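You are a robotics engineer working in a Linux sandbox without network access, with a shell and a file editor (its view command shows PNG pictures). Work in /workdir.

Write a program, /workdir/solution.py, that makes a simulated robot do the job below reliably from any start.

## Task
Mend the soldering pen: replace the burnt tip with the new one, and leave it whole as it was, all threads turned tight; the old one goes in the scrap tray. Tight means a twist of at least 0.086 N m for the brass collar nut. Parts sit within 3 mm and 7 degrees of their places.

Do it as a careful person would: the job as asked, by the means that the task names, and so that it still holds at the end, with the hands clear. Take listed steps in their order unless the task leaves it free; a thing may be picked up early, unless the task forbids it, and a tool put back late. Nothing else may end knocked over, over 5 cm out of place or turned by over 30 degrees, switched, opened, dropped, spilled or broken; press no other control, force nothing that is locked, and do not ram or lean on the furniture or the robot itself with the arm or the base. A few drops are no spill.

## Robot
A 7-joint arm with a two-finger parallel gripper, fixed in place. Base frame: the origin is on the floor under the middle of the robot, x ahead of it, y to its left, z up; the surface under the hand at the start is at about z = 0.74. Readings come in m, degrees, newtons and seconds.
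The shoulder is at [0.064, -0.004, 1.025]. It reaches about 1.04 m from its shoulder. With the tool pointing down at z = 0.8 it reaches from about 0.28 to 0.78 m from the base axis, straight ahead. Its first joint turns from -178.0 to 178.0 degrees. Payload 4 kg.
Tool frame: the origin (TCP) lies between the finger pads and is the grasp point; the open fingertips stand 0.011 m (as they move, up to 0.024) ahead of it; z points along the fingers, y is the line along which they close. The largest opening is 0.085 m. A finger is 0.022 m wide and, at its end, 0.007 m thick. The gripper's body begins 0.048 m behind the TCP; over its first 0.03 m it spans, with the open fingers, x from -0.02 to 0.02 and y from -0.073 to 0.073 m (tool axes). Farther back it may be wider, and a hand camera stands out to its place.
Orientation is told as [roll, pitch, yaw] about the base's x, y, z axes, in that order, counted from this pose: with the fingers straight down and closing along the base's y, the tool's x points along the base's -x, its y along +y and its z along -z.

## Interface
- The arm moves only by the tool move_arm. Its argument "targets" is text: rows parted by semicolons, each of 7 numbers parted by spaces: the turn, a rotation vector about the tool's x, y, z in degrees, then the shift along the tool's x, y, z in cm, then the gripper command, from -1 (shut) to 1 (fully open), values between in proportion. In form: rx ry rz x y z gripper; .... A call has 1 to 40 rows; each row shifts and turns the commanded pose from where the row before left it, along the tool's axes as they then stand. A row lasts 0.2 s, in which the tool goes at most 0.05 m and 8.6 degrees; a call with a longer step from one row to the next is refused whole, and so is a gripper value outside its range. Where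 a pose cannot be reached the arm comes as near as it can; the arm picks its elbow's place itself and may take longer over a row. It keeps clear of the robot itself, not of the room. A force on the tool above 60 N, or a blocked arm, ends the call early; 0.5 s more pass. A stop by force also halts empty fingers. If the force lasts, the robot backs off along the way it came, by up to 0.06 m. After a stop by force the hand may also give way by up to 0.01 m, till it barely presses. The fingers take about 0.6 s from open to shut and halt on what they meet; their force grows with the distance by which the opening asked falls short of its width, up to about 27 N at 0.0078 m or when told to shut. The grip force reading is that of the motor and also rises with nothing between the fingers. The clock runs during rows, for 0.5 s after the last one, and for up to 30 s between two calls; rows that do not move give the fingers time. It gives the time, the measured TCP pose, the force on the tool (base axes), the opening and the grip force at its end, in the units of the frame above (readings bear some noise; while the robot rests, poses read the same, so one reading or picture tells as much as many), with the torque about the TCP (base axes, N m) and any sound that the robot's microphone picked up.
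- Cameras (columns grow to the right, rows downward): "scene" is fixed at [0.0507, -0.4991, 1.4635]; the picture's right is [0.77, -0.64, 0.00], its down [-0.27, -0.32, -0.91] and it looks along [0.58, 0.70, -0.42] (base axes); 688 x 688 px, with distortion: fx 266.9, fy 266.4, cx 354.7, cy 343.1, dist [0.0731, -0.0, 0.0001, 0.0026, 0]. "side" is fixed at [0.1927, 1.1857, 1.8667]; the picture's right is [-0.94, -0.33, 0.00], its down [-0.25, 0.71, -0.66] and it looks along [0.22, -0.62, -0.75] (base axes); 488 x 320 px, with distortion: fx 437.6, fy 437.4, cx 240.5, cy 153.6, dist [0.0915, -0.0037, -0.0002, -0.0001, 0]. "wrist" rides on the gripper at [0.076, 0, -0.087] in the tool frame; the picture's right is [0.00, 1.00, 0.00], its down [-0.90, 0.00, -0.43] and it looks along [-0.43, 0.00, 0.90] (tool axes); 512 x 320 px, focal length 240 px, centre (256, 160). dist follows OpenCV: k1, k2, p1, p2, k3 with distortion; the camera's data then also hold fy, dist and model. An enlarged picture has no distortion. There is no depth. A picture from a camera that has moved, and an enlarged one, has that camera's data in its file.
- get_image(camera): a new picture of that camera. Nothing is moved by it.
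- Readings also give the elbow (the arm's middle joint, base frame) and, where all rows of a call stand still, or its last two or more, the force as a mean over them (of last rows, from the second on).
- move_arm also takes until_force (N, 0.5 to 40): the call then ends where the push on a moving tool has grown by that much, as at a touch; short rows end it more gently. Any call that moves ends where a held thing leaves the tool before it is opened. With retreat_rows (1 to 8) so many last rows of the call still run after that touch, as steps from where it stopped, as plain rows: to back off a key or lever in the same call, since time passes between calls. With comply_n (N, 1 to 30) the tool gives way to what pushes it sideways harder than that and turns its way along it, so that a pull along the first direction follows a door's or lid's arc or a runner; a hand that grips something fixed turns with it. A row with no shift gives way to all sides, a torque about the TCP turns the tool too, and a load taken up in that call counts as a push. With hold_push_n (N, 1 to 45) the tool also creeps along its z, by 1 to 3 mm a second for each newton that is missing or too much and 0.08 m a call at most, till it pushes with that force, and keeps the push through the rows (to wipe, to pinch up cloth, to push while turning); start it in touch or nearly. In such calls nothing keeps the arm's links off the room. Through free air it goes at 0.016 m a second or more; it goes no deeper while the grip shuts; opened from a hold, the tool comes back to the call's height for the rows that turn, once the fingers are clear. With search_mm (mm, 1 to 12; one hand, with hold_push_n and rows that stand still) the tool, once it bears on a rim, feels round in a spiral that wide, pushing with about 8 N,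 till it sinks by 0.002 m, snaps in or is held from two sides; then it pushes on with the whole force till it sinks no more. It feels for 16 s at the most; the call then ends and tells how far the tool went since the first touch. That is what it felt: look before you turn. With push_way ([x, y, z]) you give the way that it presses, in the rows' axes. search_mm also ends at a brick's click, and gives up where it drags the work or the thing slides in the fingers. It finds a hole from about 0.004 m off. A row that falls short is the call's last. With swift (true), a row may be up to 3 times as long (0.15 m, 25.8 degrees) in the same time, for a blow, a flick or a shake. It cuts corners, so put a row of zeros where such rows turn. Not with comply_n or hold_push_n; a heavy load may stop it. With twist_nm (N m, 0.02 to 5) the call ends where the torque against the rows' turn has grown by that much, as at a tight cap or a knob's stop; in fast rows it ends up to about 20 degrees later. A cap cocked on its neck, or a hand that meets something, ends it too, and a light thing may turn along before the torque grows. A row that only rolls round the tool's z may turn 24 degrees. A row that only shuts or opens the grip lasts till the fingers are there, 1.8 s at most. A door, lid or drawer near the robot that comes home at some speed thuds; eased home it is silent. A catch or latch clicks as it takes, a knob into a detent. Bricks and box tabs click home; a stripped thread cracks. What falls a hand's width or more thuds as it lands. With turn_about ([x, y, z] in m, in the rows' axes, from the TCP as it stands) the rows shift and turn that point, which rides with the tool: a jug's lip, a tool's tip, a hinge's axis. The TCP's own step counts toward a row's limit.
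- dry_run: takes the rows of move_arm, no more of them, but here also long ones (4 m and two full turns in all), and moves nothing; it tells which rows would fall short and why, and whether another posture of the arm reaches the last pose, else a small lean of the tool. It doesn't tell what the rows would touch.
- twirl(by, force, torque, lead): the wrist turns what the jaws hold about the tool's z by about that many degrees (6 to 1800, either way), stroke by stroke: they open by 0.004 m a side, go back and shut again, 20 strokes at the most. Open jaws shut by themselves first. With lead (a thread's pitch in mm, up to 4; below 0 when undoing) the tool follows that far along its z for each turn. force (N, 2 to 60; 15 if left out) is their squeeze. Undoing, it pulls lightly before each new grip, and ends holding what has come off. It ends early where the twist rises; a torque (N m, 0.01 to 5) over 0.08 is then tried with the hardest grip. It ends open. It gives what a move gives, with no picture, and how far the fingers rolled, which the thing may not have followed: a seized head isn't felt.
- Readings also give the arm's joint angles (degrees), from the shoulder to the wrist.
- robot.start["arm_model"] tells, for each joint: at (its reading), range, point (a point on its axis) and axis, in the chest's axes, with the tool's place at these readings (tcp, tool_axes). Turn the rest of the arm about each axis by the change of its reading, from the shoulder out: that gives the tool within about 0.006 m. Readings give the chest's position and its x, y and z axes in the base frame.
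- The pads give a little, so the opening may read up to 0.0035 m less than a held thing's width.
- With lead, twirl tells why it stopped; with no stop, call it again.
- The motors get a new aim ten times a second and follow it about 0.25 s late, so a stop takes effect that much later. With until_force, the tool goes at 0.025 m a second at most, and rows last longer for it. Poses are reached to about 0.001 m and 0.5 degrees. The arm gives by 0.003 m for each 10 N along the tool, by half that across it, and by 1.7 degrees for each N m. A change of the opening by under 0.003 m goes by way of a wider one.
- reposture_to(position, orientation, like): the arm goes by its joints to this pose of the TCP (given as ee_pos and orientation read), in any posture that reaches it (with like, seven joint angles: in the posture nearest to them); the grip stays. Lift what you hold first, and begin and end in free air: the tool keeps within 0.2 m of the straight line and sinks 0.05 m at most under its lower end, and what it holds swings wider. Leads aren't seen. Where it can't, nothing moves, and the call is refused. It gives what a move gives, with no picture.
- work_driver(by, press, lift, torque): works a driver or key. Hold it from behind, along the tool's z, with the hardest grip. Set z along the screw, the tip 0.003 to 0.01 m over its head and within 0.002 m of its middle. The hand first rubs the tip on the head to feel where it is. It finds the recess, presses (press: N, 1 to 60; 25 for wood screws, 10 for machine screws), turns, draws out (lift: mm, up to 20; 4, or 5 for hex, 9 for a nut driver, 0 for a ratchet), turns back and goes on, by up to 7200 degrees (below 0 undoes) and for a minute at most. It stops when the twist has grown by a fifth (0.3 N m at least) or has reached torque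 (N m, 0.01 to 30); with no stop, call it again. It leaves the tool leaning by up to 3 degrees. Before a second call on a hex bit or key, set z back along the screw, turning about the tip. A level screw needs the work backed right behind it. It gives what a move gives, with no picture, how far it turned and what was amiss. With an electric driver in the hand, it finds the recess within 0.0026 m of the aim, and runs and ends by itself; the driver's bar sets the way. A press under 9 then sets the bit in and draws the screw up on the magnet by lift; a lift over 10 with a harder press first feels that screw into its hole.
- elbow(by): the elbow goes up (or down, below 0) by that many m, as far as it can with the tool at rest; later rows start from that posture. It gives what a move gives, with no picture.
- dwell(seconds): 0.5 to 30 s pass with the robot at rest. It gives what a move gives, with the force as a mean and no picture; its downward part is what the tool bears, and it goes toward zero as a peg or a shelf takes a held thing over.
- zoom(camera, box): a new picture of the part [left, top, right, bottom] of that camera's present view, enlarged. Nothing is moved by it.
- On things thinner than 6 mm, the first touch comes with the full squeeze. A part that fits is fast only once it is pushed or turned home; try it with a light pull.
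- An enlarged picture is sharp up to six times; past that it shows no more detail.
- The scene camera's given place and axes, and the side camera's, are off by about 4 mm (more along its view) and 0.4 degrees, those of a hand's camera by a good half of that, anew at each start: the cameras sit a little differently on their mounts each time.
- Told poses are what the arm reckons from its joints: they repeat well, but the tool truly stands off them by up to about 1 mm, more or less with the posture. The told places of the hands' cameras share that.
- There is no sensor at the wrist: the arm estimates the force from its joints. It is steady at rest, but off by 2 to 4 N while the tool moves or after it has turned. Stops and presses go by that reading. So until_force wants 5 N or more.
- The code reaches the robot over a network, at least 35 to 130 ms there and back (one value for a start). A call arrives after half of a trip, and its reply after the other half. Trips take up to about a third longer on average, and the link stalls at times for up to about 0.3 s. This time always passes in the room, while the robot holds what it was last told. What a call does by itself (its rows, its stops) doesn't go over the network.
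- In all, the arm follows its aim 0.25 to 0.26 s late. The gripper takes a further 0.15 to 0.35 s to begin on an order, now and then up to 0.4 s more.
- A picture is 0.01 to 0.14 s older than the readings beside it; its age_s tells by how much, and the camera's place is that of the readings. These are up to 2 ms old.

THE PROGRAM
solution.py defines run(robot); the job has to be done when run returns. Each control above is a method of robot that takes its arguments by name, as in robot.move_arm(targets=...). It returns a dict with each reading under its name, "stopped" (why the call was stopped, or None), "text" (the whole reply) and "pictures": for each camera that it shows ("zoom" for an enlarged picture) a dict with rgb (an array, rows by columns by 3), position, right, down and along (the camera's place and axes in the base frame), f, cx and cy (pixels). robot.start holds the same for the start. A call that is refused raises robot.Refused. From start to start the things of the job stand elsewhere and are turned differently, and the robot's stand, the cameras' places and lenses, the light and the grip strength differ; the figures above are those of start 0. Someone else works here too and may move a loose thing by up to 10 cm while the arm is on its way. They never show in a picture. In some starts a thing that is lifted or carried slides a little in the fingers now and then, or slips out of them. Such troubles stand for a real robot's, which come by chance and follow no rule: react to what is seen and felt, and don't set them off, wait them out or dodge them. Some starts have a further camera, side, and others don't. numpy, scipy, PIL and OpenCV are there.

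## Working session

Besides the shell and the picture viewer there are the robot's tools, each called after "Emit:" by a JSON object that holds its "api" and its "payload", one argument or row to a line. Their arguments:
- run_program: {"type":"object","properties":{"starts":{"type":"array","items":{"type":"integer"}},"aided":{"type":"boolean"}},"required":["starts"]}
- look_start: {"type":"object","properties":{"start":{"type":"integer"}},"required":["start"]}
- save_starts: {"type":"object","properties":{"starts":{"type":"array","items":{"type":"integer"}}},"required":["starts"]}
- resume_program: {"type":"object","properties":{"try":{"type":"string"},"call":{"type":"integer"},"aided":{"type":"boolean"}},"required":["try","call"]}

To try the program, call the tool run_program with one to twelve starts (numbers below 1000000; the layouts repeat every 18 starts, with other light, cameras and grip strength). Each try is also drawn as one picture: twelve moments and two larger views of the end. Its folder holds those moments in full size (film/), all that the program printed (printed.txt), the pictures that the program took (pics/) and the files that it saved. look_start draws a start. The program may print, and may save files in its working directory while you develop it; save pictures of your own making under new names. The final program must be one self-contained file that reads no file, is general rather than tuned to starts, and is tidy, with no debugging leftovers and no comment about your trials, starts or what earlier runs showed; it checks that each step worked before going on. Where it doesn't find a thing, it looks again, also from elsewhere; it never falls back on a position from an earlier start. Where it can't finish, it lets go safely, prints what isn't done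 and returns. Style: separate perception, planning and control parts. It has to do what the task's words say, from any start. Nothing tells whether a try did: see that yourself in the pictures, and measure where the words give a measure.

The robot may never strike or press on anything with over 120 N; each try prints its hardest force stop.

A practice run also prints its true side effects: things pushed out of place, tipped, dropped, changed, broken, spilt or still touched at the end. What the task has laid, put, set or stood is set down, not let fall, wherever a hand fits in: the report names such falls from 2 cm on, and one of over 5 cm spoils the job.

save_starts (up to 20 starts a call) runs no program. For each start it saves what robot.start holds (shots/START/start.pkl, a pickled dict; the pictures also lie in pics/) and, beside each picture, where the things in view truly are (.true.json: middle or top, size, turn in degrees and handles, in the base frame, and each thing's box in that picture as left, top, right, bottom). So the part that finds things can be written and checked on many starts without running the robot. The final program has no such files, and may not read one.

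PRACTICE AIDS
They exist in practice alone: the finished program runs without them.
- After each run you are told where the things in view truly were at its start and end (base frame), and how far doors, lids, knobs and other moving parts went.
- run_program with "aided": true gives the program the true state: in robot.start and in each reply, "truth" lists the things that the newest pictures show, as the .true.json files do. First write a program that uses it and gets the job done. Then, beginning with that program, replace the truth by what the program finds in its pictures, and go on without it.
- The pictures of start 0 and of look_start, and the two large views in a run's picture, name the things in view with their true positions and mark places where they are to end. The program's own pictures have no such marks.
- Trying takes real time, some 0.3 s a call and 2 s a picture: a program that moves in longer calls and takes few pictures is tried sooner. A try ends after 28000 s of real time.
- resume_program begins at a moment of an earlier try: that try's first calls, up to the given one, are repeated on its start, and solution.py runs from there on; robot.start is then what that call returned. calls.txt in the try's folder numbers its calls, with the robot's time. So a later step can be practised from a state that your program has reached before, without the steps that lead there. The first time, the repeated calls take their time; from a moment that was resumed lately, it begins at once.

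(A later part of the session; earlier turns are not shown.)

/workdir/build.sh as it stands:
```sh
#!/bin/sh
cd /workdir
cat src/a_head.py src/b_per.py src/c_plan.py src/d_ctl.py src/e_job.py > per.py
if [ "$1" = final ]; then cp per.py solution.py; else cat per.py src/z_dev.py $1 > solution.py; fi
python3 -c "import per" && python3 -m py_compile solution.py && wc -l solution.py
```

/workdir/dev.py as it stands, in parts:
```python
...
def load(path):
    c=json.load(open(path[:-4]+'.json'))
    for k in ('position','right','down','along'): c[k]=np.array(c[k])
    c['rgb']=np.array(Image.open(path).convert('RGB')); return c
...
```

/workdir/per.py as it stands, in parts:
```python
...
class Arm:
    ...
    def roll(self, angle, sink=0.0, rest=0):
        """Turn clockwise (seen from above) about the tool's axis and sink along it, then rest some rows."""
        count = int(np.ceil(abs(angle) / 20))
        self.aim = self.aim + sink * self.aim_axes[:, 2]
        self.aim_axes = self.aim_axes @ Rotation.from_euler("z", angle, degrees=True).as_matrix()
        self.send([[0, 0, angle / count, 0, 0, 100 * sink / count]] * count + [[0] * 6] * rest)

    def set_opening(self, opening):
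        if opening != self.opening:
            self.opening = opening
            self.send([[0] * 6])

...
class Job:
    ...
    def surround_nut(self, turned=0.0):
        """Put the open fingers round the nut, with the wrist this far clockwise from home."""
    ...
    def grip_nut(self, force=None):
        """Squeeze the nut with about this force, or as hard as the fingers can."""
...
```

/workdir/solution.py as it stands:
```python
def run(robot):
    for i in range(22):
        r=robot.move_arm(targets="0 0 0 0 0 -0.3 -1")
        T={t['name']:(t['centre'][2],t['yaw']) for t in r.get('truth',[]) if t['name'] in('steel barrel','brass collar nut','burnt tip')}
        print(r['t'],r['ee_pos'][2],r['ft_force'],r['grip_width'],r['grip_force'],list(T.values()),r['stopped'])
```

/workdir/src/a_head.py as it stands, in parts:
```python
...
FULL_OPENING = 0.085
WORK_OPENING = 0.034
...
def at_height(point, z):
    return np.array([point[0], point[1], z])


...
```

```bash
cd /workdir && sed -n '/## tighten_nut/,$p' runs/012_start0/log.txt | cut -c1-200 | awk 'NR<12 || NR>58'
```

```text
## tighten_nut 
## nut_rise 
158 move 251.0 [0.5002, 0.451, 0.96] [-0.2, -0.2, 4.0] F [0.3, 0.0, -1.4] 0.05 w 0.0343 0.1 [-27, 21, 128]    
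159 move 252.4 [0.5001, 0.4499, 0.9189] [-0.2, -0.2, 4.0] F [2.0, 2.3, -2.1] -0.08 w 0.0343 0.1 [-27, 22, 127]    
160 move 253.8 [0.4995, 0.4514, 0.8997] [-0.2, -0.2, 4.0] F [-1.1, -2.1, 1.6] 0.16 w 0.0343 0.1 [-27, 22, 127] 12   
161 move 254.6 [0.5003, 0.4507, 0.9003] [0.2, 0.2, 4.0] F [-2.2, -0.7, 0.8] 0.1 w 0.0343 0.1 [-27, 22, 127]    
162 zoom [191, 155, 314, 232] 
   > measure_nut_rise ((0.006478216195497498), (0.9533432859155232))
## spin_nut 0.0033 {'force': 15}
163 move 255.6 [0.5003, 0.4506, 0.9002] [0.1, 0.2, 4.0] F [-2.4, -1.6, 0.2] 0.1 w 0.0343 0.0 [-27, 22, 127]    
164 move 257.0 [0.5003, 0.4499, 0.9004] [0.3, -0.1, 4.0] F [-2.8, -3.0, 0.3] 0.11 w 0.0208 13.1 [-27, 22, 127]    
209 move 347.3 [0.4998, 0.4509, 0.8993] [0.1, -0.1, 3.8] F [-2.0, -3.1, 1.2] 0.1 w 0.0343 0.1 [-67, 56, 112]    
210 move 348.1 [0.4997, 0.4511, 0.9002] [0.1, 0.0, 3.8] F [-0.9, -3.3, 1.0] 0.07 w 0.0343 0.0 [-67, 56, 112]    
211 move 349.5 [0.4999, 0.4501, 0.9001] [-0.3, 0.0, 4.2] F [-3.7, -5.8, -0.2] 0.06 w 0.0216 15.4 [-67, 56, 112]     | nut ([0.5, 0.45, 0.877], 141.0, 0)
212 move 352.6 [0.4998, 0.4502, 0.8994] [0.2, 0.0, 175.5] F [-2.8, -10.2, -0.9] -0.14 w 0.0208 14.1 [69, -56, -23]     | nut ([0.5, 0.45, 0.876], -40.0, 0)
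213 move 355.4 [0.5003, 0.4497, 0.8984] [0.0, -0.2, 176.0] F [-2.2, -3.9, -3.1] -0.24 w 0.0343 0.1 [68, -55, -22]     | nut ([0.5, 0.45, 0.876], -41.0, 0)
214 move 358.4 [0.5015, 0.4499, 0.8986] [0.0, 0.0, 3.9] F [-1.2, -2.2, 1.8] 0.13 w 0.0343 0.0 [-67, 57, 112]     | new ([0.5, 0.45, 0.922], -98.0, 0)
215 move 359.2 [0.4996, 0.4506, 0.8999] [0.1, 0.0, 4.0] F [-0.9, -2.5, -0.2] 0.12 w 0.0343 0.0 [-67, 56, 112]    
216 move 360.4 [0.4999, 0.4501, 0.8996] [-0.3, 0.1, 3.8] F [-2.1, -6.0, 1.7] 0.03 w 0.0216 15.9 [-67, 56, 112]    
217 move 363.5 [0.5007, 0.45, 0.8993] [-0.1, 0.1, 175.7] F [1.1, -7.9, -1.6] -0.18 w 0.0208 14.3 [69, -56, -23]     | nut ([0.5, 0.45, 0.876], 140.0, 0)
## nut_rise 
218 move 365.6 [0.5006, 0.4502, 0.8995] [-0.1, 0.2, 175.4] F [-1.3, -1.6, -2.5] -0.12 w 0.0343 0.0 [69, -56, -23]     | nut ([0.5, 0.45, 0.876], 139.0, 0)
219 move 368.8 [0.4997, 0.4513, 0.8985] [0.0, 0.1, 4.1] F [-1.1, -1.9, 0.3] -0.02 w 0.0343 0.0 [-67, 56, 112]    
220 move 369.6 [0.5005, 0.4504, 0.8997] [-0.1, 0.1, 3.9] F [-1.1, -2.7, 1.7] -0.06 w 0.0343 0.1 [-67, 56, 112]    
221 zoom [191, 155, 315, 232] 
   > measure_nut_rise ((0.000803830884022348), (0.9584904457483685))
## cinch_nut 20 
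222 move 370.6 [0.5004, 0.4505, 0.8997] [-0.1, 0.1, 3.9] F [-1.0, -2.4, 2.2] -0.03 w 0.0343 0.0 [-67, 56, 112]    
223 move 372.4 [0.5002, 0.4499, 0.9011] [-0.3, 0.0, 3.9] F [0.5, -2.7, 3.2] -0.08 w 0.0213 15.8 [-66, 56, 112]     | nut ([0.5, 0.45, 0.876], 140.0, 0)
224 move 373.6 [0.5002, 0.4498, 0.9011] [-0.2, 0.0, -3.0] F [1.0, -3.2, 4.0] 0.04 w 0.0213 15.8 [-65, 55, 106]     | nut ([0.5, 0.45, 0.876], 133.0, 0)
225 move 374.9 [0.5002, 0.4498, 0.9012] [-0.1, 0.0, -10.0] F [-0.1, -4.2, 2.5] 0.08 w 0.0213 16.1 [-64, 54, 99]     | nut ([0.5, 0.45, 0.876], 127.0, 0)
226 move 376.5 [0.5001, 0.4499, 0.9012] [-0.1, 0.1, -9.8] F [-1.8, -0.8, -1.0] 0.08 w 0.0343 0.0 [-64, 54, 99]    
227 move 377.3 [0.4999, 0.4515, 0.9002] [-0.2, 0.0, -9.8] F [-2.3, -1.8, 0.6] 0.03 w 0.0343 0.0 [-64, 54, 99]    
228 move 379.2 [0.5, 0.4501, 0.9004] [-0.1, -0.2, -10.0] F [-2.4, -4.3, 3.8] -0.08 w 0.0213 15.4 [-64, 54, 99]     | nut ([0.5, 0.45, 0.876], 129.0, 0)
229 move 380.4 [0.5005, 0.45, 0.9005] [-0.1, 0.2, -17.1] F [-3.0, -4.9, 4.6] 0.01 w 0.0208 15.0 [-63, 52, 92]     | nut ([0.5, 0.45, 0.876], 125.0, 0)
230 move 381.6 [0.5004, 0.4501, 0.9006] [-0.3, 0.0, -24.3] F [-2.9, -4.3, 1.2] 0.07 w 0.0208 15.1 [-62, 52, 86]     | nut ([0.5, 0.45, 0.876], 118.0, 0)
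231 move 382.8 [0.5004, 0.4501, 0.9006] [-0.2, -0.3, -31.1] F [-2.5, -5.6, 1.7] 0.09 w 0.0208 15.2 [-60, 50, 79]     | nut ([0.5, 0.45, 0.876], 112.0, 0)
232 move 384.1 [0.5004, 0.45, 0.9007] [-0.2, -0.1, -38.1] F [-2.4, -5.2, 1.5] -0.05 w 0.0208 15.7 [-59, 49, 73]     | nut ([0.5, 0.45, 0.876], 105.0, 0)
233 move 385.2 [0.5003, 0.45, 0.9008] [-0.1, -0.3, -45.2] F [-3.5, -6.8, 2.0] 0.05 w 0.0205 15.4 [-58, 48, 66]     | nut ([0.5, 0.45, 0.876], 98.0, 0)
234 move 386.5 [0.5004, 0.4499, 0.9009] [-0.1, -0.1, -52.2] F [-2.9, -5.4, 3.4] 0.02 w 0.0205 15.4 [-58, 48, 59]     | nut ([0.5, 0.45, 0.875], 91.0, 0)
235 move 387.7 [0.5003, 0.45, 0.9009] [-0.3, -0.2, -59.0] F [-1.7, -4.8, 3.3] -0.11 w 0.0205 15.3 [-56, 47, 53]     | nut ([0.5, 0.45, 0.875], 85.0, 0)
236 move 388.9 [0.5002, 0.45, 0.9009] [-0.1, -0.4, -65.9] F [-2.8, -5.1, 2.9] -0.06 w 0.0205 15.2 [-55, 46, 46]     | nut ([0.5, 0.45, 0.875], 78.0, 0)
237 move 390.1 [0.5002, 0.45, 0.9009] [-0.2, -0.2, -73.0] F [-0.5, -7.1, 0.5] -0.07 w 0.0205 15.3 [-54, 45, 40]     | nut ([0.5, 0.45, 0.875], 71.0, 0)
238 move 391.3 [0.5001, 0.4501, 0.901] [-0.1, -0.2, -80.1] F [-2.0, -5.3, 2.1] -0.14 w 0.0208 15.5 [-52, 43, 33]     | nut ([0.5, 0.45, 0.875], 65.0, 0)
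239 move 392.5 [0.5, 0.4502, 0.9011] [0.1, -0.1, -86.9] F [-2.5, -5.8, 2.6] -0.1 w 0.0208 15.7 [-51, 42, 26]     | nut ([0.5, 0.45, 0.875], 61.0, 0)
240 move 393.7 [0.5001, 0.4511, 0.901] [0.1, -0.1, -93.9] F [-0.9, -2.0, 3.2] -0.14 w 0.0213 16.2 [-51, 42, 19]     | nut ([0.5, 0.45, 0.875], 60.0, 0)
241 move 394.9 [0.5002, 0.4506, 0.9012] [0.0, 0.0, -101.1] F [-0.4, -3.7, 3.9] -0.05 w 0.0216 16.4 [-50, 41, 13]    
242 move 396.1 [0.5005, 0.4512, 0.9012] [0.0, 0.1, -107.8] F [1.1, -2.9, 2.5] -0.04 w 0.0216 16.4 [-48, 40, 7]     | nut ([0.5, 0.45, 0.875], 59.0, 0)
243 move 397.3 [0.5004, 0.4506, 0.9012] [0.0, -0.1, -115.0] F [-0.6, -2.8, 2.6] -0.09 w 0.0213 15.8 [-47, 39, 0]    
244 move 398.5 [0.5006, 0.4507, 0.9009] [0.0, -0.1, -122.2] F [-0.4, -3.1, 3.1] 0.01 w 0.0208 15.4 [-45, 37, -6]    
245 move 399.7 [0.5001, 0.4509, 0.8995] [0.0, -0.1, -122.2] F [1.1, -3.8, -0.9] -0.14 w 0.034 0.1 [-45, 37, -7]    
246 move 400.5 [0.5002, 0.4511, 0.9] [0.0, -0.1, -122.2] F [0.6, -3.5, -0.2] -0.14 w 0.034 0.1 [-45, 37, -7]    
247 move 402.6 [0.5004, 0.4507, 0.9] [0.1, -0.1, -122.1] F [-0.4, -3.2, -0.4] -0.07 w 0.0208 15.6 [-45, 37, -6]    
248 move 403.8 [0.5005, 0.4507, 0.9004] [0.0, 0.0, -128.8] F [-2.1, -4.0, 0.5] -0.09 w 0.0213 16.4 [-44, 36, -13]    
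249 move 405.0 [0.5006, 0.4505, 0.9011] [0.0, 0.0, -135.8] F [-0.7, -2.5, 1.8] -0.09 w 0.0216 17.2 [-42, 35, -19]    
250 move 406.2 [0.5008, 0.4506, 0.9014] [0.1, 0.2, -143.0] F [-0.7, -5.3, 0.5] -0.05 w 0.0216 16.8 [-42, 35, -26]     | nut ([0.5, 0.45, 0.875], 58.0, 0)
251 move 407.4 [0.5004, 0.4502, 0.9014] [0.2, 0.2, -150.0] F [0.7, -3.7, 0.9] -0.12 w 0.0213 17.1 [-41, 34, -33]    
252 move 408.6 [0.5001, 0.4501, 0.9011] [0.0, 0.1, -157.0] F [1.7, -4.3, 0.2] -0.14 w 0.0205 15.4 [-39, 32, -39]    
253 move 409.8 [0.5008, 0.4501, 0.901] [0.1, 0.1, -163.9] F [0.5, -2.9, 0.8] -0.12 w 0.0213 16.2 [-38, 31, -45]    
254 move 411.0 [0.5001, 0.4502, 0.901] [0.2, 0.1, -170.6] F [0.7, -4.8, 1.5] -0.06 w 0.0216 17.4 [-36, 30, -52]    
255 move 412.2 [0.5009, 0.4502, 0.9013] [0.2, 0.1, -178.0] F [0.2, -5.4, 1.5] -0.06 w 0.0216 17.0 [-34, 28, -58]    
256 move 413.4 [0.4997, 0.4502, 0.9013] [0.3, 0.0, 175.0] F [-3.7, -4.4, 1.0] -0.29 w 0.0213 15.8 [-33, 27, -65]    
257 move 414.6 [0.5004, 0.4499, 0.9011] [0.1, 0.3, 167.8] F [-0.7, -2.4, 2.3] -0.21 w 0.0208 15.7 [-31, 26, -71]    
258 move 415.8 [0.4999, 0.4505, 0.8996] [-0.1, -0.2, 167.8] F [-1.8, -1.7, -1.5] -0.22 w 0.034 0.1 [-31, 26, -71]    
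259 move 419.7 [0.5005, 0.4502, 0.9] [0.1, 0.0, 4.0] F [-0.2, -1.4, 2.2] 0.05 w 0.034 0.1 [-68, 57, 112]    
260 move 420.5 [0.5002, 0.4504, 0.8999] [0.2, 0.0, 4.1] F [-0.7, -2.8, 0.3] 0.09 w 0.034 0.1 [-68, 57, 112]    
261 move 421.8 [0.5002, 0.45, 0.8999] [0.0, 0.0, 4.0] F [-0.7, -5.4, 0.4] 0.09 w 0.0219 20.8 [-68, 57, 112]    
262 move 423.5 [0.5005, 0.4499, 0.9004] [0.1, -0.3, -3.0] F [-1.3, -3.6, 1.7] -0.01 w 0.0216 15.8 [-66, 56, 105]    
263 move 424.7 [0.5008, 0.45, 0.9009] [-0.1, -0.2, -10.2] F [-0.1, -3.6, 3.7] -0.14 w 0.0208 15.3 [-65, 55, 98]    
264 move 425.9 [0.5006, 0.45, 0.9009] [-0.1, 0.1, -16.9] F [-0.9, -5.6, 3.1] -0.04 w 0.0208 14.9 [-64, 53, 92]    
265 move 427.1 [0.5006, 0.45, 0.9011] [-0.4, -0.1, -23.7] F [-1.3, -5.9, 2.3] 0.16 w 0.0213 15.7 [-62, 52, 86]     | nut ([0.5, 0.45, 0.875], 57.0, 0)
266 move 428.7 [0.5005, 0.4501, 0.9011] [-0.4, -0.1, -23.7] F [-1.5, -1.1, 0.1] 0.15 w 0.0343 0.0 [-62, 52, 86]    
267 move 429.5 [0.5, 0.4513, 0.8997] [0.1, -0.2, -24.2] F [-1.7, -1.9, -0.1] 0.08 w 0.0343 0.1 [-62, 52, 85]    
268 move 431.4 [0.4996, 0.45, 0.9] [-0.1, 0.0, -24.1] F [-1.6, -4.6, 0.2] 0.02 w 0.0216 16.1 [-62, 52, 85]    
269 move 432.6 [0.4997, 0.4501, 0.9004] [-0.1, -0.2, -30.9] F [-3.1, -4.8, 0.2] 0.01 w 0.0216 16.2 [-61, 51, 79]    
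270 move 433.8 [0.5, 0.4502, 0.901] [0.0, -0.1, -38.0] F [-3.1, -6.4, 0.4] -0.06 w 0.0216 15.6 [-60, 50, 72]    
271 move 435.0 [0.5002, 0.45, 0.9014] [0.2, -0.2, -45.2] F [-3.0, -5.0, 2.2] -0.08 w 0.0213 14.8 [-58, 49, 65]    
272 move 436.2 [0.5, 0.4502, 0.9012] [0.2, 0.0, -52.1] F [-1.2, -5.6, 0.0] -0.03 w 0.0208 14.4 [-57, 48, 59]    
273 move 437.4 [0.4993, 0.4509, 0.9013] [0.3, 0.0, -59.0] F [-2.9, -5.0, 1.6] 0.03 w 0.0213 15.1 [-56, 46, 52]    
274 move 438.6 [0.4995, 0.4512, 0.9014] [-0.1, 0.2, -66.0] F [-1.8, -5.5, 2.3] 0.08 w 0.0216 16.4 [-56, 47, 46]    
275 move 439.9 [0.4995, 0.4517, 0.8996] [-0.1, 0.3, -66.0] F [0.4, -1.7, 0.3] -0.06 w 0.0348 0.0 [-56, 47, 46]    
## nut_rise 
276 move 441.8 [0.5, 0.4512, 0.8991] [0.3, -0.1, 4.0] F [-1.6, 0.6, 2.4] 0.12 w 0.0348 0.1 [-67, 56, 112]    
277 move 442.6 [0.5005, 0.4512, 0.9016] [0.1, 0.0, 3.8] F [-0.8, -1.5, 3.7] 0.1 w 0.0348 0.0 [-67, 56, 112]    
278 zoom [190, 153, 313, 230] 
   > measure_nut_rise ((0.0002297459647095746), (0.9631556298794018))
279 move 444.0 [0.5003, 0.4509, 0.9804] [0.0, 0.1, 3.8] F [-2.9, -0.9, 0.3] 0.08 w 0.0348 0.0 [-69, 55, 116]    
## withdraw 
280 move 447.1 [0.3995, 0.3605, 1.0998] [0.0, -0.1, 3.9] F [-0.6, -0.8, 1.3] 0.13 w 0.0348 0.1 [-75, 41, 108]    
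```

```bash
cd /workdir && python3 -c "
import pickle
s=pickle.load(open('shots/3/start.pkl','rb')); print(s.keys()); print(s['text'][:1500])" ; cat > x_tight.py <<'EOF'

def _run(robot):
    job=Job(robot); arm=job.arm
    T={t['name']:t for t in robot.start['truth']}
    job.seat=at_height(T['brass collar nut']['centre'],0.9)
    job.surround_nut(100)
    job.hardest_grip=None
    def ny(): return robot.T['nut'][1]
    # breakaway with growing squeeze
    for short in (0.0,0.0005,0.001,0.0015,0.002,0.003,0.004,0.005,0.006):
        job.surround_nut(100)
        arm.set_opening(0.0215-short); f=arm.reading['grip_force']
        arm.roll(-50)
        print('undo',short,f,arm.reading['grip_force'],ny())
        if ny()>-70: break
    for short in (0.0,0.0005,0.001,0.0015,0.002,0.003,0.004,0.005,0.006,0.008):
        job.surround_nut(0)
        arm.set_opening(0.0215-short); f=arm.reading['grip_force']
        arm.roll(100)
        print('tighten',short,f,arm.reading['grip_force'],ny())
    for short in (0.0,0.0005,0.001,0.0015,0.002,0.003,0.004,0.005,0.006,0.008):
        job.surround_nut(100)
        arm.set_opening(0.0215-short); f=arm.reading['grip_force']
        arm.roll(-50)
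        print('undo',short,f,arm.reading['grip_force'],ny())
        if ny()>-70: break
EOF
./build.sh x_tight.py
```

```text
dict_keys(['stopped', 'text', 't', 'ee_pos', 'orientation', 'ft_force', 'ft_torque', 'grip_width', 'grip_force', 'joint angles', 'elbow', 'chest position', 'chest axes', 'pictures', 'arm_model'])
t: 0.0
ee_pos: [0.1563, 0.3422, 1.1406]
orientation: [0.0, 0.0, 0.0]
ft_force: [0.0, 0.0, 0.0]
ft_torque: [0.0, 0.0, 0.0]
grip_width: 0.0852
grip_force: 0.0
joint angles: [73.0, 5.7, -1.3, 83.1, 0.1, 91.2, 105.8]
elbow: [0.0769, 0.0379, 1.4439]
chest position: [-0.0, 0.0001, 1.0249]
chest axes: [[1.0, -0.0002, 0.0], [0.0002, 1.0, 0.0], [0.0, 0.0, 1.0]]
1068 solution.py
```

Emit:
{"api": "run_program", "payload": {
  "starts": [1,7,0],
  "aided": true
}}

```text
start 1: the program ran to its end; ended at 157 s after 118 calls; force stops 0; side effects: it collar is still touched; picture: runs/014_start1/film.png
truly, at the start (base frame, m): new tip middle [0.308, 0.626, 0.772], turned -100.0 degrees; steel barrel middle [0.45, 0.45, 0.902], turned -90.0 degrees; brass collar nut middle [0.45, 0.45, 0.875], turned -90.0 degrees; scrap top [0.416, 0.284, 0.744], turned -115.0 degrees; yellow patch plug middle [0.285, 0.124, 0.746], turned 0.0 degrees; blue patch plug middle [0.332, 0.134, 0.746], turned 0.0 degrees; scrap tray middle [0.416, 0.284, 0.749], turned -115.0 degrees
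truly, at the end (base frame, m): new tip middle [0.308, 0.626, 0.772], turned -100.0 degrees; steel barrel middle [0.45, 0.45, 0.902], turned -90.0 degrees; brass collar nut middle [0.45, 0.45, 0.875], turned -81.0 degrees; burnt tip middle [0.45, 0.45, 0.922], turned -90.0 degrees; scrap top [0.416, 0.284, 0.744], turned -115.0 degrees; scrap tray middle [0.416, 0.284, 0.749], turned -115.0 degrees; wooden tip rest middle [0.377, 0.613, 0.751], turned -100.0 degrees; tip leaflet middle [0.711, 0.438, 0.873], turned -93.0 degrees; red patch plug middle [0.426, 0.137, 0.746], turned 0.0 degrees; blue patch plug middle [0.332, 0.134, 0.746], turned 0.0 degrees; yellow patch plug middle [0.285, 0.124, 0.746], turned 0.0 degrees
undo 0.0 0.3 0.3 -90.0
undo 0.0005 0.6 0.7 -84.0
undo 0.001 4.1 4.3 -49.0
tighten 0.0 0.2 0.8 -74.0
tighten 0.0005 1.8 0.8 -86.0
tighten 0.001 4.4 2.5 -91.0
tighten 0.0015 5.0 2.8 -93.0
tighten 0.002 6.3 7.7 -95.0
tighten 0.003 12.0 12.9 -98.0
tighten 0.004 18.8 19.9 -104.0
tighten 0.005 23.8 22.4 -107.0
tighten 0.006 24.4 37.9 -115.0
tighten 0.008 39.7 39.6 -118.0
undo 0.0 1.0 0.2 -118.0
undo 0.0005 1.1 0.0 -118.0
undo 0.001 3.3 2.6 -118.0
undo 0.0015 4.9 4.1 -118.0
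undo 0.002 10.7 7.7 -118.0
undo 0.003 15.7 13.0 -118.0
undo 0.004 19.5 17.7 -117.0
undo 0.005 23.5 23.0 -117.0
undo 0.006 30.7 29.4 -117.0
undo 0.008 39.4 36.7 -81.0
end t 157.3 calls 118

start 7: the program crashed; ended at 54 s after 39 calls; force stops 0; side effects: it collar is still touched; picture: runs/014_start7/film.png
truly, at the start (base frame, m): new tip middle [0.452, 0.327, 0.772], turned -87.0 degrees; steel barrel middle [0.55, 0.25, 0.902], turned -90.0 degrees; brass collar nut middle [0.55, 0.25, 0.875], turned -90.0 degrees; scrap top [0.535, 0.078, 0.744], turned -97.0 degrees
truly, at the end (base frame, m): new tip middle [0.452, 0.327, 0.772], turned -87.0 degrees; steel barrel middle [0.55, 0.25, 0.902], turned -90.0 degrees; brass collar nut middle [0.55, 0.25, 0.875], turned -96.0 degrees; burnt tip middle [0.55, 0.25, 0.922], turned -90.0 degrees; scrap top [0.535, 0.078, 0.744], turned -97.0 degrees; wooden tip rest middle [0.522, 0.331, 0.751], turned -87.0 degrees; tip leaflet middle [0.766, 0.213, 0.873], turned -86.0 degrees; scrap tray middle [0.535, 0.078, 0.749], turned -97.0 degrees; red patch plug middle [0.526, -0.063, 0.746], turned 0.0 degrees; blue patch plug middle [0.432, -0.066, 0.746], turned 0.0 degrees; yellow patch plug middle [0.385, -0.076, 0.746], turned 0.0 degrees
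undo 0.0 0.4 0.4 -89.0
undo 0.0005 2.2 2.2 -83.0
undo 0.001 0.8 0.2 -63.0
tighten 0.0 0.3 0.4 -78.0
tighten 0.0005 0.4 1.4 -89.0
tighten 0.001 1.0 1.4 -94.0
Traceback (most recent call last):
  File "solution.py", line 1041, in run
    try: _run(spy); print('end t',spy.last['t'],'calls',spy.n)
         ~~~~^^^^^
  File "solution.py", line 1061, in _run
    arm.roll(100)
    ~~~~~~~~^^^^^
  File "solution.py", line 554, in roll
    self.send([[0, 0, angle / count, 0, 0, 100 * sink / count]] * count + [[0] * 6] * rest)
    ~~~~~~~~~^^^^^^^^^^^^^^^^^^^^^^^^^^^^^^^^^^^^^^^^^^^^^^^^^^^^^^^^^^^^^^^^^^^^^^^^^^^^^^
  File "solution.py", line 530, in send
    raise Slipped("the part slipped out of the fingers")
<run_path>.Slipped: the part slipped out of the fingers

start 0: the program crashed; ended at 32 s after 24 calls; force stops 0; side effects: it collar is still touched; picture: runs/014_start0/film.png
truly, at the start (base frame, m): new tip middle [0.461, 0.588, 0.772], turned -84.0 degrees; steel barrel middle [0.5, 0.45, 0.902], turned -90.0 degrees; brass collar nut middle [0.5, 0.45, 0.875], turned -90.0 degrees; scrap top [0.395, 0.442, 0.744], turned -178.0 degrees; yellow patch plug middle [0.335, 0.124, 0.746], turned 0.0 degrees; blue patch plug middle [0.382, 0.134, 0.746], turned 0.0 degrees; red patch plug middle [0.476, 0.137, 0.746], turned 0.0 degrees; scrap tray middle [0.395, 0.442, 0.749], turned -178.0 degrees
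truly, at the end (base frame, m): new tip middle [0.461, 0.588, 0.772], turned -84.0 degrees; steel barrel middle [0.5, 0.45, 0.902], turned -90.0 degrees; brass collar nut middle [0.5, 0.45, 0.875], turned -69.0 degrees; burnt tip middle [0.5, 0.45, 0.922], turned -90.0 degrees; scrap top [0.395, 0.442, 0.744], turned -178.0 degrees; scrap tray middle [0.395, 0.442, 0.749], turned -178.0 degrees; wooden tip rest middle [0.531, 0.595, 0.751], turned -84.0 degrees; tip leaflet middle [0.814, 0.39, 0.873], turned -99.0 degrees; red patch plug middle [0.476, 0.137, 0.746], turned 0.0 degrees; blue patch plug middle [0.382, 0.134, 0.746], turned 0.0 degrees; yellow patch plug middle [0.335, 0.124, 0.746], turned 0.0 degrees
undo 0.0 0.1 0.8 -89.0
undo 0.0005 1.0 0.3 -85.0
undo 0.001 3.5 3.6 -76.0
Traceback (most recent call last):
  File "solution.py", line 1041, in run
    try: _run(spy); print('end t',spy.last['t'],'calls',spy.n)
         ~~~~^^^^^
  File "solution.py", line 1055, in _run
    arm.roll(-50)
    ~~~~~~~~^^^^^
  File "solution.py", line 554, in roll
    self.send([[0, 0, angle / count, 0, 0, 100 * sink / count]] * count + [[0] * 6] * rest)
    ~~~~~~~~~^^^^^^^^^^^^^^^^^^^^^^^^^^^^^^^^^^^^^^^^^^^^^^^^^^^^^^^^^^^^^^^^^^^^^^^^^^^^^^
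  File "solution.py", line 530, in send
    raise Slipped("the part slipped out of the fingers")
<run_path>.Slipped: the part slipped out of the fingers
```

```bash
cd /workdir && grep -l -i "twist" runs/*/printed.txt | head; grep -h -i -E "twirl|twist" runs/00[2-9]*/printed.txt runs/010*/printed.txt | cut -c1-420 | head -30
```

```text
runs/008_start4/printed.txt
twirl 44.6 [0.4497, 0.3002, 0.9018] [0.0, 0.1, -0.3] F [0.4, 1.1, -0.9] [-0.14, 0.08, 0.05] w 0.0323 0.0 [14.3, 38.5, -38.5, 88.7, 25.9, 62.0, 120.7] None {'fingers rolled': -360.0, 'strokes': 3}
twirl 81.4 [0.4503, 0.3, 0.9029] [-0.1, -0.1, -0.3] F [0.1, -0.2, -0.1] [0.01, 0.1, -0.08] w 0.0323 0.2 [12.9, 39.4, -41.5, 88.6, 28.4, 63.0, 118.6] None {'fingers rolled': -360.0, 'strokes': 3}
twirl 118.0 [0.4503, 0.3001, 0.9039] [-0.1, -0.6, 0.0] F [0.7, 0.4, -1.0] [0.05, 0.15, -0.02] w 0.0323 0.0 [12.1, 39.6, -43.2, 88.9, 29.9, 63.1, 117.6] None {'fingers rolled': -360.0, 'strokes': 3}
twirl 155.1 [0.4495, 0.2999, 0.9058] [0.4, -0.9, -0.1] F [0.8, -0.1, 0.0] [-0.04, 0.15, 0.03] w 0.0323 0.1 [11.2, 39.4, -44.4, 89.6, 30.4, 62.6, 117.0] None {'fingers rolled': -360.0, 'strokes': 3}
twirl 192.8 [0.4496, 0.2997, 0.907] [1.1, -1.0, 0.3] F [-0.4, -0.9, -0.2] [0.13, 0.01, 0.06] w 0.0323 0.1 [10.2, 39.3, -45.3, 89.9, 30.6, 62.2, 117.4] None {'fingers rolled': -360.0, 'strokes': 3}
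twirl 233.3 [0.4497, 0.3001, 0.9019] [-0.3, 0.1, -0.4] F [-0.6, 0.1, -1.3] [0.05, -0.09, 0.0] w 0.0328 0.1 [11.4, 40.7, -44.8, 88.3, 30.8, 64.3, 116.6] None {'fingers rolled': -360.0, 'strokes': 3}
twirl 253.3 [0.4504, 0.3002, 0.9065] [0.0, 0.6, 59.5] F [2.5, 0.9, -2.4] [-0.12, 0.14, -0.03] w 0.022 34.6 [5.3, 46.6, -59.4, 87.2, 41.5, 71.0, 168.3] it has come off its thread and is still held {'fingers rolled': -240.0, 'strokes': 2}
twirl 417.9 [0.45, 0.3001, 0.8969] [-0.3, -0.8, 49.9] F [-0.4, -0.1, 0.7] [0.08, 0.08, -0.07] w 0.0321 0.1 [58.2, 34.8, 32.9, 92.0, -21.3, 58.6, -149.1] None {'fingers rolled': 1030.0, 'strokes': 6}
twirl 481.0 [0.4504, 0.2998, 0.8969] [-0.7, 1.2, 168.2] F [-3.5, -3.6, 1.0] [0.64, -0.22, 0.02] w 0.0321 0.1 [45.8, 32.3, 12.5, 92.0, -7.5, 55.3, -42.8] the twist at the wrist rose to the torque asked for {'fingers rolled': 591.0, 'strokes': 6}
stopped: the twist at the wrist rose to the torque asked for
```

```bash
cd /workdir && cat > x_tight.py <<'EOF'

def _run(robot):
    job=Job(robot); arm=job.arm
    T={t['name']:t for t in robot.start['truth']}
    job.seat=at_height(T['brass collar nut']['centre'],0.9)
    def ny(): return robot.T['nut'][1]
    def tw(n,d,nm):
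        grip=2*arm.opening/FULL_OPENING-1
        y0=arm.reading['orientation'][2]; t0=arm.twist
        arm.reading=r=robot.move_arm(targets='; '.join([f'0 0 {d} 0 0 0 {grip:.4f}']*n),twist_nm=nm)
        arm.aim,arm.aim_axes=(arm.position if r['stopped'] else arm.aim),arm.axes
        t1=arm.twist
        return (round((y0-r['orientation'][2])%360),bool(r['stopped']),round(t1-t0,2),ny(),r['grip_force'])
    for d,nm in ((3,0.1),(3,0.13),(3,0.16),(1.5,0.1),(1.5,0.13),(1.5,0.16),(4.5,0.13),(4.5,0.16)):
        job.surround_nut(170); job.grip_nut(); arm.roll(-170)
        job.surround_nut(0); job.grip_nut(24)
        out=[]; tot=0
        while tot<225 and len(out)<8:
            o=tw(min(40,int((230-tot)/d)+1),d,nm); out.append(o); tot+=o[0]
            if o[1] and -130<o[3]<-88: break
        t=arm.twist; arm.set_opening(WORK_OPENING)
        print(d,nm,out,'drop',round(t-arm.twist,2))
EOF
./build.sh x_tight.py
```

```text
1064 solution.py
```

Emit:
{"api": "run_program", "payload": {
  "starts": [1,7,0,6],
  "aided": true
}}

```text
start 1: the program ran to its end; ended at 283 s after 106 calls; force stops 0; side effects: none; picture: runs/015_start1/film.png
truly, at the start (base frame, m): new tip middle [0.308, 0.626, 0.772], turned -100.0 degrees; steel barrel middle [0.45, 0.45, 0.902], turned -90.0 degrees; brass collar nut middle [0.45, 0.45, 0.875], turned -90.0 degrees; scrap top [0.416, 0.284, 0.744], turned -115.0 degrees; yellow patch plug middle [0.285, 0.124, 0.746], turned 0.0 degrees; blue patch plug middle [0.332, 0.134, 0.746], turned 0.0 degrees; scrap tray middle [0.416, 0.284, 0.749], turned -115.0 degrees
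truly, at the end (base frame, m): new tip middle [0.308, 0.626, 0.772], turned -100.0 degrees; steel barrel middle [0.45, 0.45, 0.902], turned -91.0 degrees; brass collar nut middle [0.45, 0.45, 0.875], turned -96.0 degrees; burnt tip middle [0.45, 0.45, 0.922], turned -90.0 degrees; scrap top [0.416, 0.284, 0.744], turned -115.0 degrees; scrap tray middle [0.416, 0.284, 0.749], turned -115.0 degrees; wooden tip rest middle [0.377, 0.613, 0.751], turned -100.0 degrees; tip leaflet middle [0.711, 0.438, 0.873], turned -93.0 degrees; red patch plug middle [0.426, 0.137, 0.746], turned 0.0 degrees; blue patch plug middle [0.332, 0.134, 0.746], turned 0.0 degrees; yellow patch plug middle [0.285, 0.124, 0.746], turned 0.0 degrees
3 0.1 [(7, True, 0.19, 72.0, 23.4), (14, True, -0.07, 58.0, 22.6), (56, True, -0.04, 2.0, 23.3), (28, True, 0.01, -25.0, 23.7), (77, True, -0.06, -101.0, 23.2)] drop -0.03
3 0.13 [(6, True, 0.63, 65.0, 31.2), (48, True, -0.12, 23.0, 23.3), (60, True, 0.07, -36.0, 23.7), (6, True, 0.02, -42.0, 23.1), (110, False, -0.3, -107.0, 25.4)] drop 0.13
3 0.16 [(48, True, 0.78, -5.0, 23.6), (13, True, -0.03, -17.0, 23.9), (72, True, -0.07, -89.0, 23.6)] drop -0.09
1.5 0.1 [(2, True, 0.36, 78.0, 23.9), (5, True, 0.0, 73.0, 23.1), (59, True, -0.01, 14.0, 23.3), (5, True, 0.01, 9.0, 23.1), (60, False, -0.03, -51.0, 23.5), (60, False, 0.02, -105.0, 24.6), (1, True, -0.05, -105.0, 25.3)] drop 0.01
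1.5 0.13 [(60, False, 0.15, 6.0, 24.4), (46, True, 0.23, -40.0, 23.9), (21, True, 0.0, -60.0, 25.1), (58, True, -0.23, -103.0, 22.9)] drop 0.0
1.5 0.16 [(10, True, 0.79, 58.0, 27.1), (23, True, -0.04, 36.0, 27.0), (60, False, -0.19, -23.0, 26.6), (9, True, 0.21, -32.0, 26.6), (19, True, 0.08, -50.0, 27.0), (60, False, -0.27, -99.0, 25.4), (10, True, 0.19, -107.0, 25.4)] drop 0.03
4.5 0.13 [(39, True, 0.3, 4.0, 24.0), (60, True, -0.01, -56.0, 24.6), (40, True, -0.1, -96.0, 24.3)] drop -0.06
4.5 0.16 [(15, True, 0.53, 63.0, 23.6), (49, True, 0.07, 15.0, 24.0), (37, True, -0.04, -22.0, 23.7), (75, True, -0.11, -96.0, 23.2)] drop -0.05
end t 282.7 calls 106

start 7: the program ran to its end; ended at 253 s after 93 calls; force stops 0; side effects: none; picture: runs/015_start7/film.png
truly, at the start (base frame, m): new tip middle [0.452, 0.327, 0.772], turned -87.0 degrees; steel barrel middle [0.55, 0.25, 0.902], turned -90.0 degrees; brass collar nut middle [0.55, 0.25, 0.875], turned -90.0 degrees; scrap top [0.535, 0.078, 0.744], turned -97.0 degrees
truly, at the end (base frame, m): new tip middle [0.452, 0.327, 0.772], turned -87.0 degrees; steel barrel middle [0.55, 0.25, 0.902], turned -91.0 degrees; brass collar nut middle [0.55, 0.25, 0.875], turned -106.0 degrees; burnt tip middle [0.55, 0.25, 0.922], turned -90.0 degrees; scrap top [0.535, 0.078, 0.744], turned -97.0 degrees; wooden tip rest middle [0.522, 0.331, 0.751], turned -87.0 degrees; tip leaflet middle [0.766, 0.213, 0.873], turned -86.0 degrees; scrap tray middle [0.535, 0.078, 0.749], turned -97.0 degrees; red patch plug middle [0.526, -0.063, 0.746], turned 0.0 degrees; blue patch plug middle [0.432, -0.066, 0.746], turned 0.0 degrees; yellow patch plug middle [0.385, -0.076, 0.746], turned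 0.0 degrees
3 0.1 [(120, False, -0.22, -40.0, 21.8), (50, True, 0.08, -88.0, 21.6), (7, True, 0.23, -89.0, 21.8)] drop 0.02
3 0.13 [(120, False, -0.55, -38.0, 21.6), (69, True, 0.13, -95.0, 22.0)] drop -0.11
3 0.16 [(120, False, -0.5, -46.0, 21.3), (70, True, 0.13, -95.0, 21.6)] drop -0.17
1.5 0.1 [(5, True, -0.18, 68.0, 21.7), (4, True, 0.05, 64.0, 21.7), (60, False, -0.22, 4.0, 21.6), (60, False, 0.08, -58.0, 21.7), (12, True, 0.09, -70.0, 21.7), (12, True, 0.09, -81.0, 22.0), (18, True, -0.19, -99.0, 21.2)] drop -0.02
1.5 0.13 [(60, False, -0.52, -1.0, 22.0), (60, False, 0.03, -61.0, 22.1), (4, True, 0.34, -64.0, 21.7), (25, True, -0.11, -89.0, 22.0)] drop -0.03
1.5 0.16 [(60, False, -0.17, 24.0, 21.8), (60, False, -0.08, -28.0, 21.4), (60, False, 0.13, -87.0, 22.1), (17, True, -0.06, -101.0, 21.6)] drop 0.02
4.5 0.13 [(180, False, -0.03, -106.0, 21.5), (54, False, -0.05, -106.0, 22.1)] drop -0.05
4.5 0.16 [(180, False, -0.13, -106.0, 21.6), (24, True, -0.05, -106.0, 21.8)] drop 0.0
end t 252.8 calls 93

start 0: the program ran to its end; ended at 268 s after 96 calls; force stops 0; side effects: none; picture: runs/015_start0/film.png
truly, at the start (base frame, m): new tip middle [0.461, 0.588, 0.772], turned -84.0 degrees; steel barrel middle [0.5, 0.45, 0.902], turned -90.0 degrees; brass collar nut middle [0.5, 0.45, 0.875], turned -90.0 degrees; scrap top [0.395, 0.442, 0.744], turned -178.0 degrees; yellow patch plug middle [0.335, 0.124, 0.746], turned 0.0 degrees; blue patch plug middle [0.382, 0.134, 0.746], turned 0.0 degrees; red patch plug middle [0.476, 0.137, 0.746], turned 0.0 degrees; scrap tray middle [0.395, 0.442, 0.749], turned -178.0 degrees
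truly, at the end (base frame, m): new tip middle [0.461, 0.588, 0.772], turned -84.0 degrees; steel barrel middle [0.5, 0.45, 0.902], turned -91.0 degrees; brass collar nut middle [0.5, 0.45, 0.875], turned -106.0 degrees; burnt tip middle [0.5, 0.45, 0.922], turned -90.0 degrees; scrap top [0.395, 0.442, 0.744], turned -178.0 degrees; scrap tray middle [0.395, 0.442, 0.749], turned -178.0 degrees; wooden tip rest middle [0.531, 0.595, 0.751], turned -84.0 degrees; tip leaflet middle [0.814, 0.39, 0.873], turned -99.0 degrees; red patch plug middle [0.476, 0.137, 0.746], turned 0.0 degrees; blue patch plug middle [0.382, 0.134, 0.746], turned 0.0 degrees; yellow patch plug middle [0.335, 0.124, 0.746], turned 0.0 degrees
3 0.1 [(8, True, 0.04, 70.0, 21.2), (9, True, 0.08, 61.0, 20.2), (120, False, -0.23, -59.0, 21.1), (42, True, -0.03, -102.0, 21.3)] drop -0.07
3 0.13 [(120, False, -0.4, -46.0, 20.8), (3, True, 0.29, -49.0, 20.9), (26, True, 0.08, -75.0, 21.3), (30, True, -0.22, -102.0, 20.1)] drop -0.06
3 0.16 [(120, False, -0.38, -44.0, 25.4), (45, True, 0.2, -88.0, 25.8), (11, True, -0.13, -100.0, 25.8)] drop -0.11
1.5 0.1 [(60, False, -0.35, 14.0, 20.8), (60, False, -0.12, -45.0, 20.4), (27, True, 0.25, -73.0, 21.1), (4, True, -0.04, -76.0, 20.9), (26, True, 0.03, -100.0, 21.0)] drop 0.02
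1.5 0.13 [(60, False, -0.4, 15.0, 20.9), (60, False, 0.07, -44.0, 20.9), (55, True, 0.01, -98.0, 19.9)] drop -0.04
1.5 0.16 [(60, False, -0.21, 15.0, 23.9), (60, False, 0.11, -45.0, 23.9), (14, True, 0.1, -59.0, 23.7), (59, False, -0.16, -108.0, 25.3), (31, True, 0.14, -109.0, 24.7)] drop 0.0
4.5 0.13 [(180, False, -0.54, -107.0, 21.9), (4, True, 0.13, -107.0, 21.5)] drop -0.05
4.5 0.16 [(180, False, -0.42, -105.0, 20.7), (3, True, 0.26, -106.0, 21.3)] drop 0.04
end t 268.3 calls 96

start 6: the program ran to its end; ended at 249 s after 95 calls; force stops 0; side effects: none; picture: runs/015_start6/film.png
truly, at the start (base frame, m): new tip middle [0.465, 0.458, 0.772], turned -71.0 degrees; steel barrel middle [0.6, 0.4, 0.902], turned -90.0 degrees; brass collar nut middle [0.6, 0.4, 0.875], turned -90.0 degrees; scrap top [0.582, 0.227, 0.744], turned -71.0 degrees; yellow patch plug middle [0.435, 0.074, 0.746], turned 0.0 degrees; blue patch plug middle [0.482, 0.084, 0.746], turned 0.0 degrees; scrap tray middle [0.582, 0.227, 0.749], turned -71.0 degrees
truly, at the end (base frame, m): new tip middle [0.465, 0.458, 0.772], turned -71.0 degrees; steel barrel middle [0.6, 0.4, 0.902], turned -91.0 degrees; brass collar nut middle [0.6, 0.4, 0.875], turned -104.0 degrees; burnt tip middle [0.6, 0.4, 0.922], turned -90.0 degrees; scrap top [0.582, 0.227, 0.744], turned -71.0 degrees; wooden tip rest middle [0.531, 0.48, 0.751], turned -71.0 degrees; scrap tray middle [0.582, 0.227, 0.749], turned -71.0 degrees; tip leaflet middle [0.856, 0.376, 0.873], turned -96.0 degrees; red patch plug middle [0.576, 0.087, 0.746], turned 0.0 degrees; blue patch plug middle [0.482, 0.084, 0.746], turned 0.0 degrees; yellow patch plug middle [0.435, 0.074, 0.746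], turned 0.0 degrees
3 0.1 [(5, True, 0.28, 64.0, 22.3), (38, True, -0.18, 26.0, 21.9), (58, True, 0.05, -32.0, 21.7), (56, True, -0.13, -88.0, 22.0), (2, True, 0.25, -90.0, 21.4)] drop -0.03
3 0.13 [(21, True, 0.03, 47.0, 21.6), (120, False, -0.01, -73.0, 21.7), (26, True, -0.17, -98.0, 21.4)] drop -0.03
3 0.16 [(41, True, 0.26, 27.0, 24.0), (117, True, -0.12, -90.0, 23.3)] drop -0.08
1.5 0.1 [(19, True, -0.02, 50.0, 24.3), (2, True, 0.14, 48.0, 24.5), (11, True, -0.12, 37.0, 24.2), (13, True, 0.11, 24.0, 25.1), (43, True, -0.09, -20.0, 24.8), (18, True, 0.08, -38.0, 24.3), (51, True, -0.1, -89.0, 24.8)] drop -0.01
1.5 0.13 [(34, True, 0.23, 35.0, 19.6), (60, False, -0.05, -25.0, 19.3), (60, False, -0.28, -86.0, 19.4), (2, True, 0.24, -88.0, 18.8), (6, True, 0.13, -94.0, 19.1)] drop -0.03
1.5 0.16 [(60, False, -0.08, 9.0, 19.9), (60, False, 0.01, -52.0, 18.7), (46, True, 0.0, -98.0, 19.8)] drop -0.09
4.5 0.13 [(20, True, 0.26, 47.0, 19.8), (134, True, -0.23, -86.0, 20.2), (11, True, 0.09, -97.0, 19.7)] drop -0.08
4.5 0.16 [(124, True, 0.3, -56.0, 19.4), (86, True, -0.23, -104.0, 20.1)] drop 0.08
end t 248.6 calls 95
```

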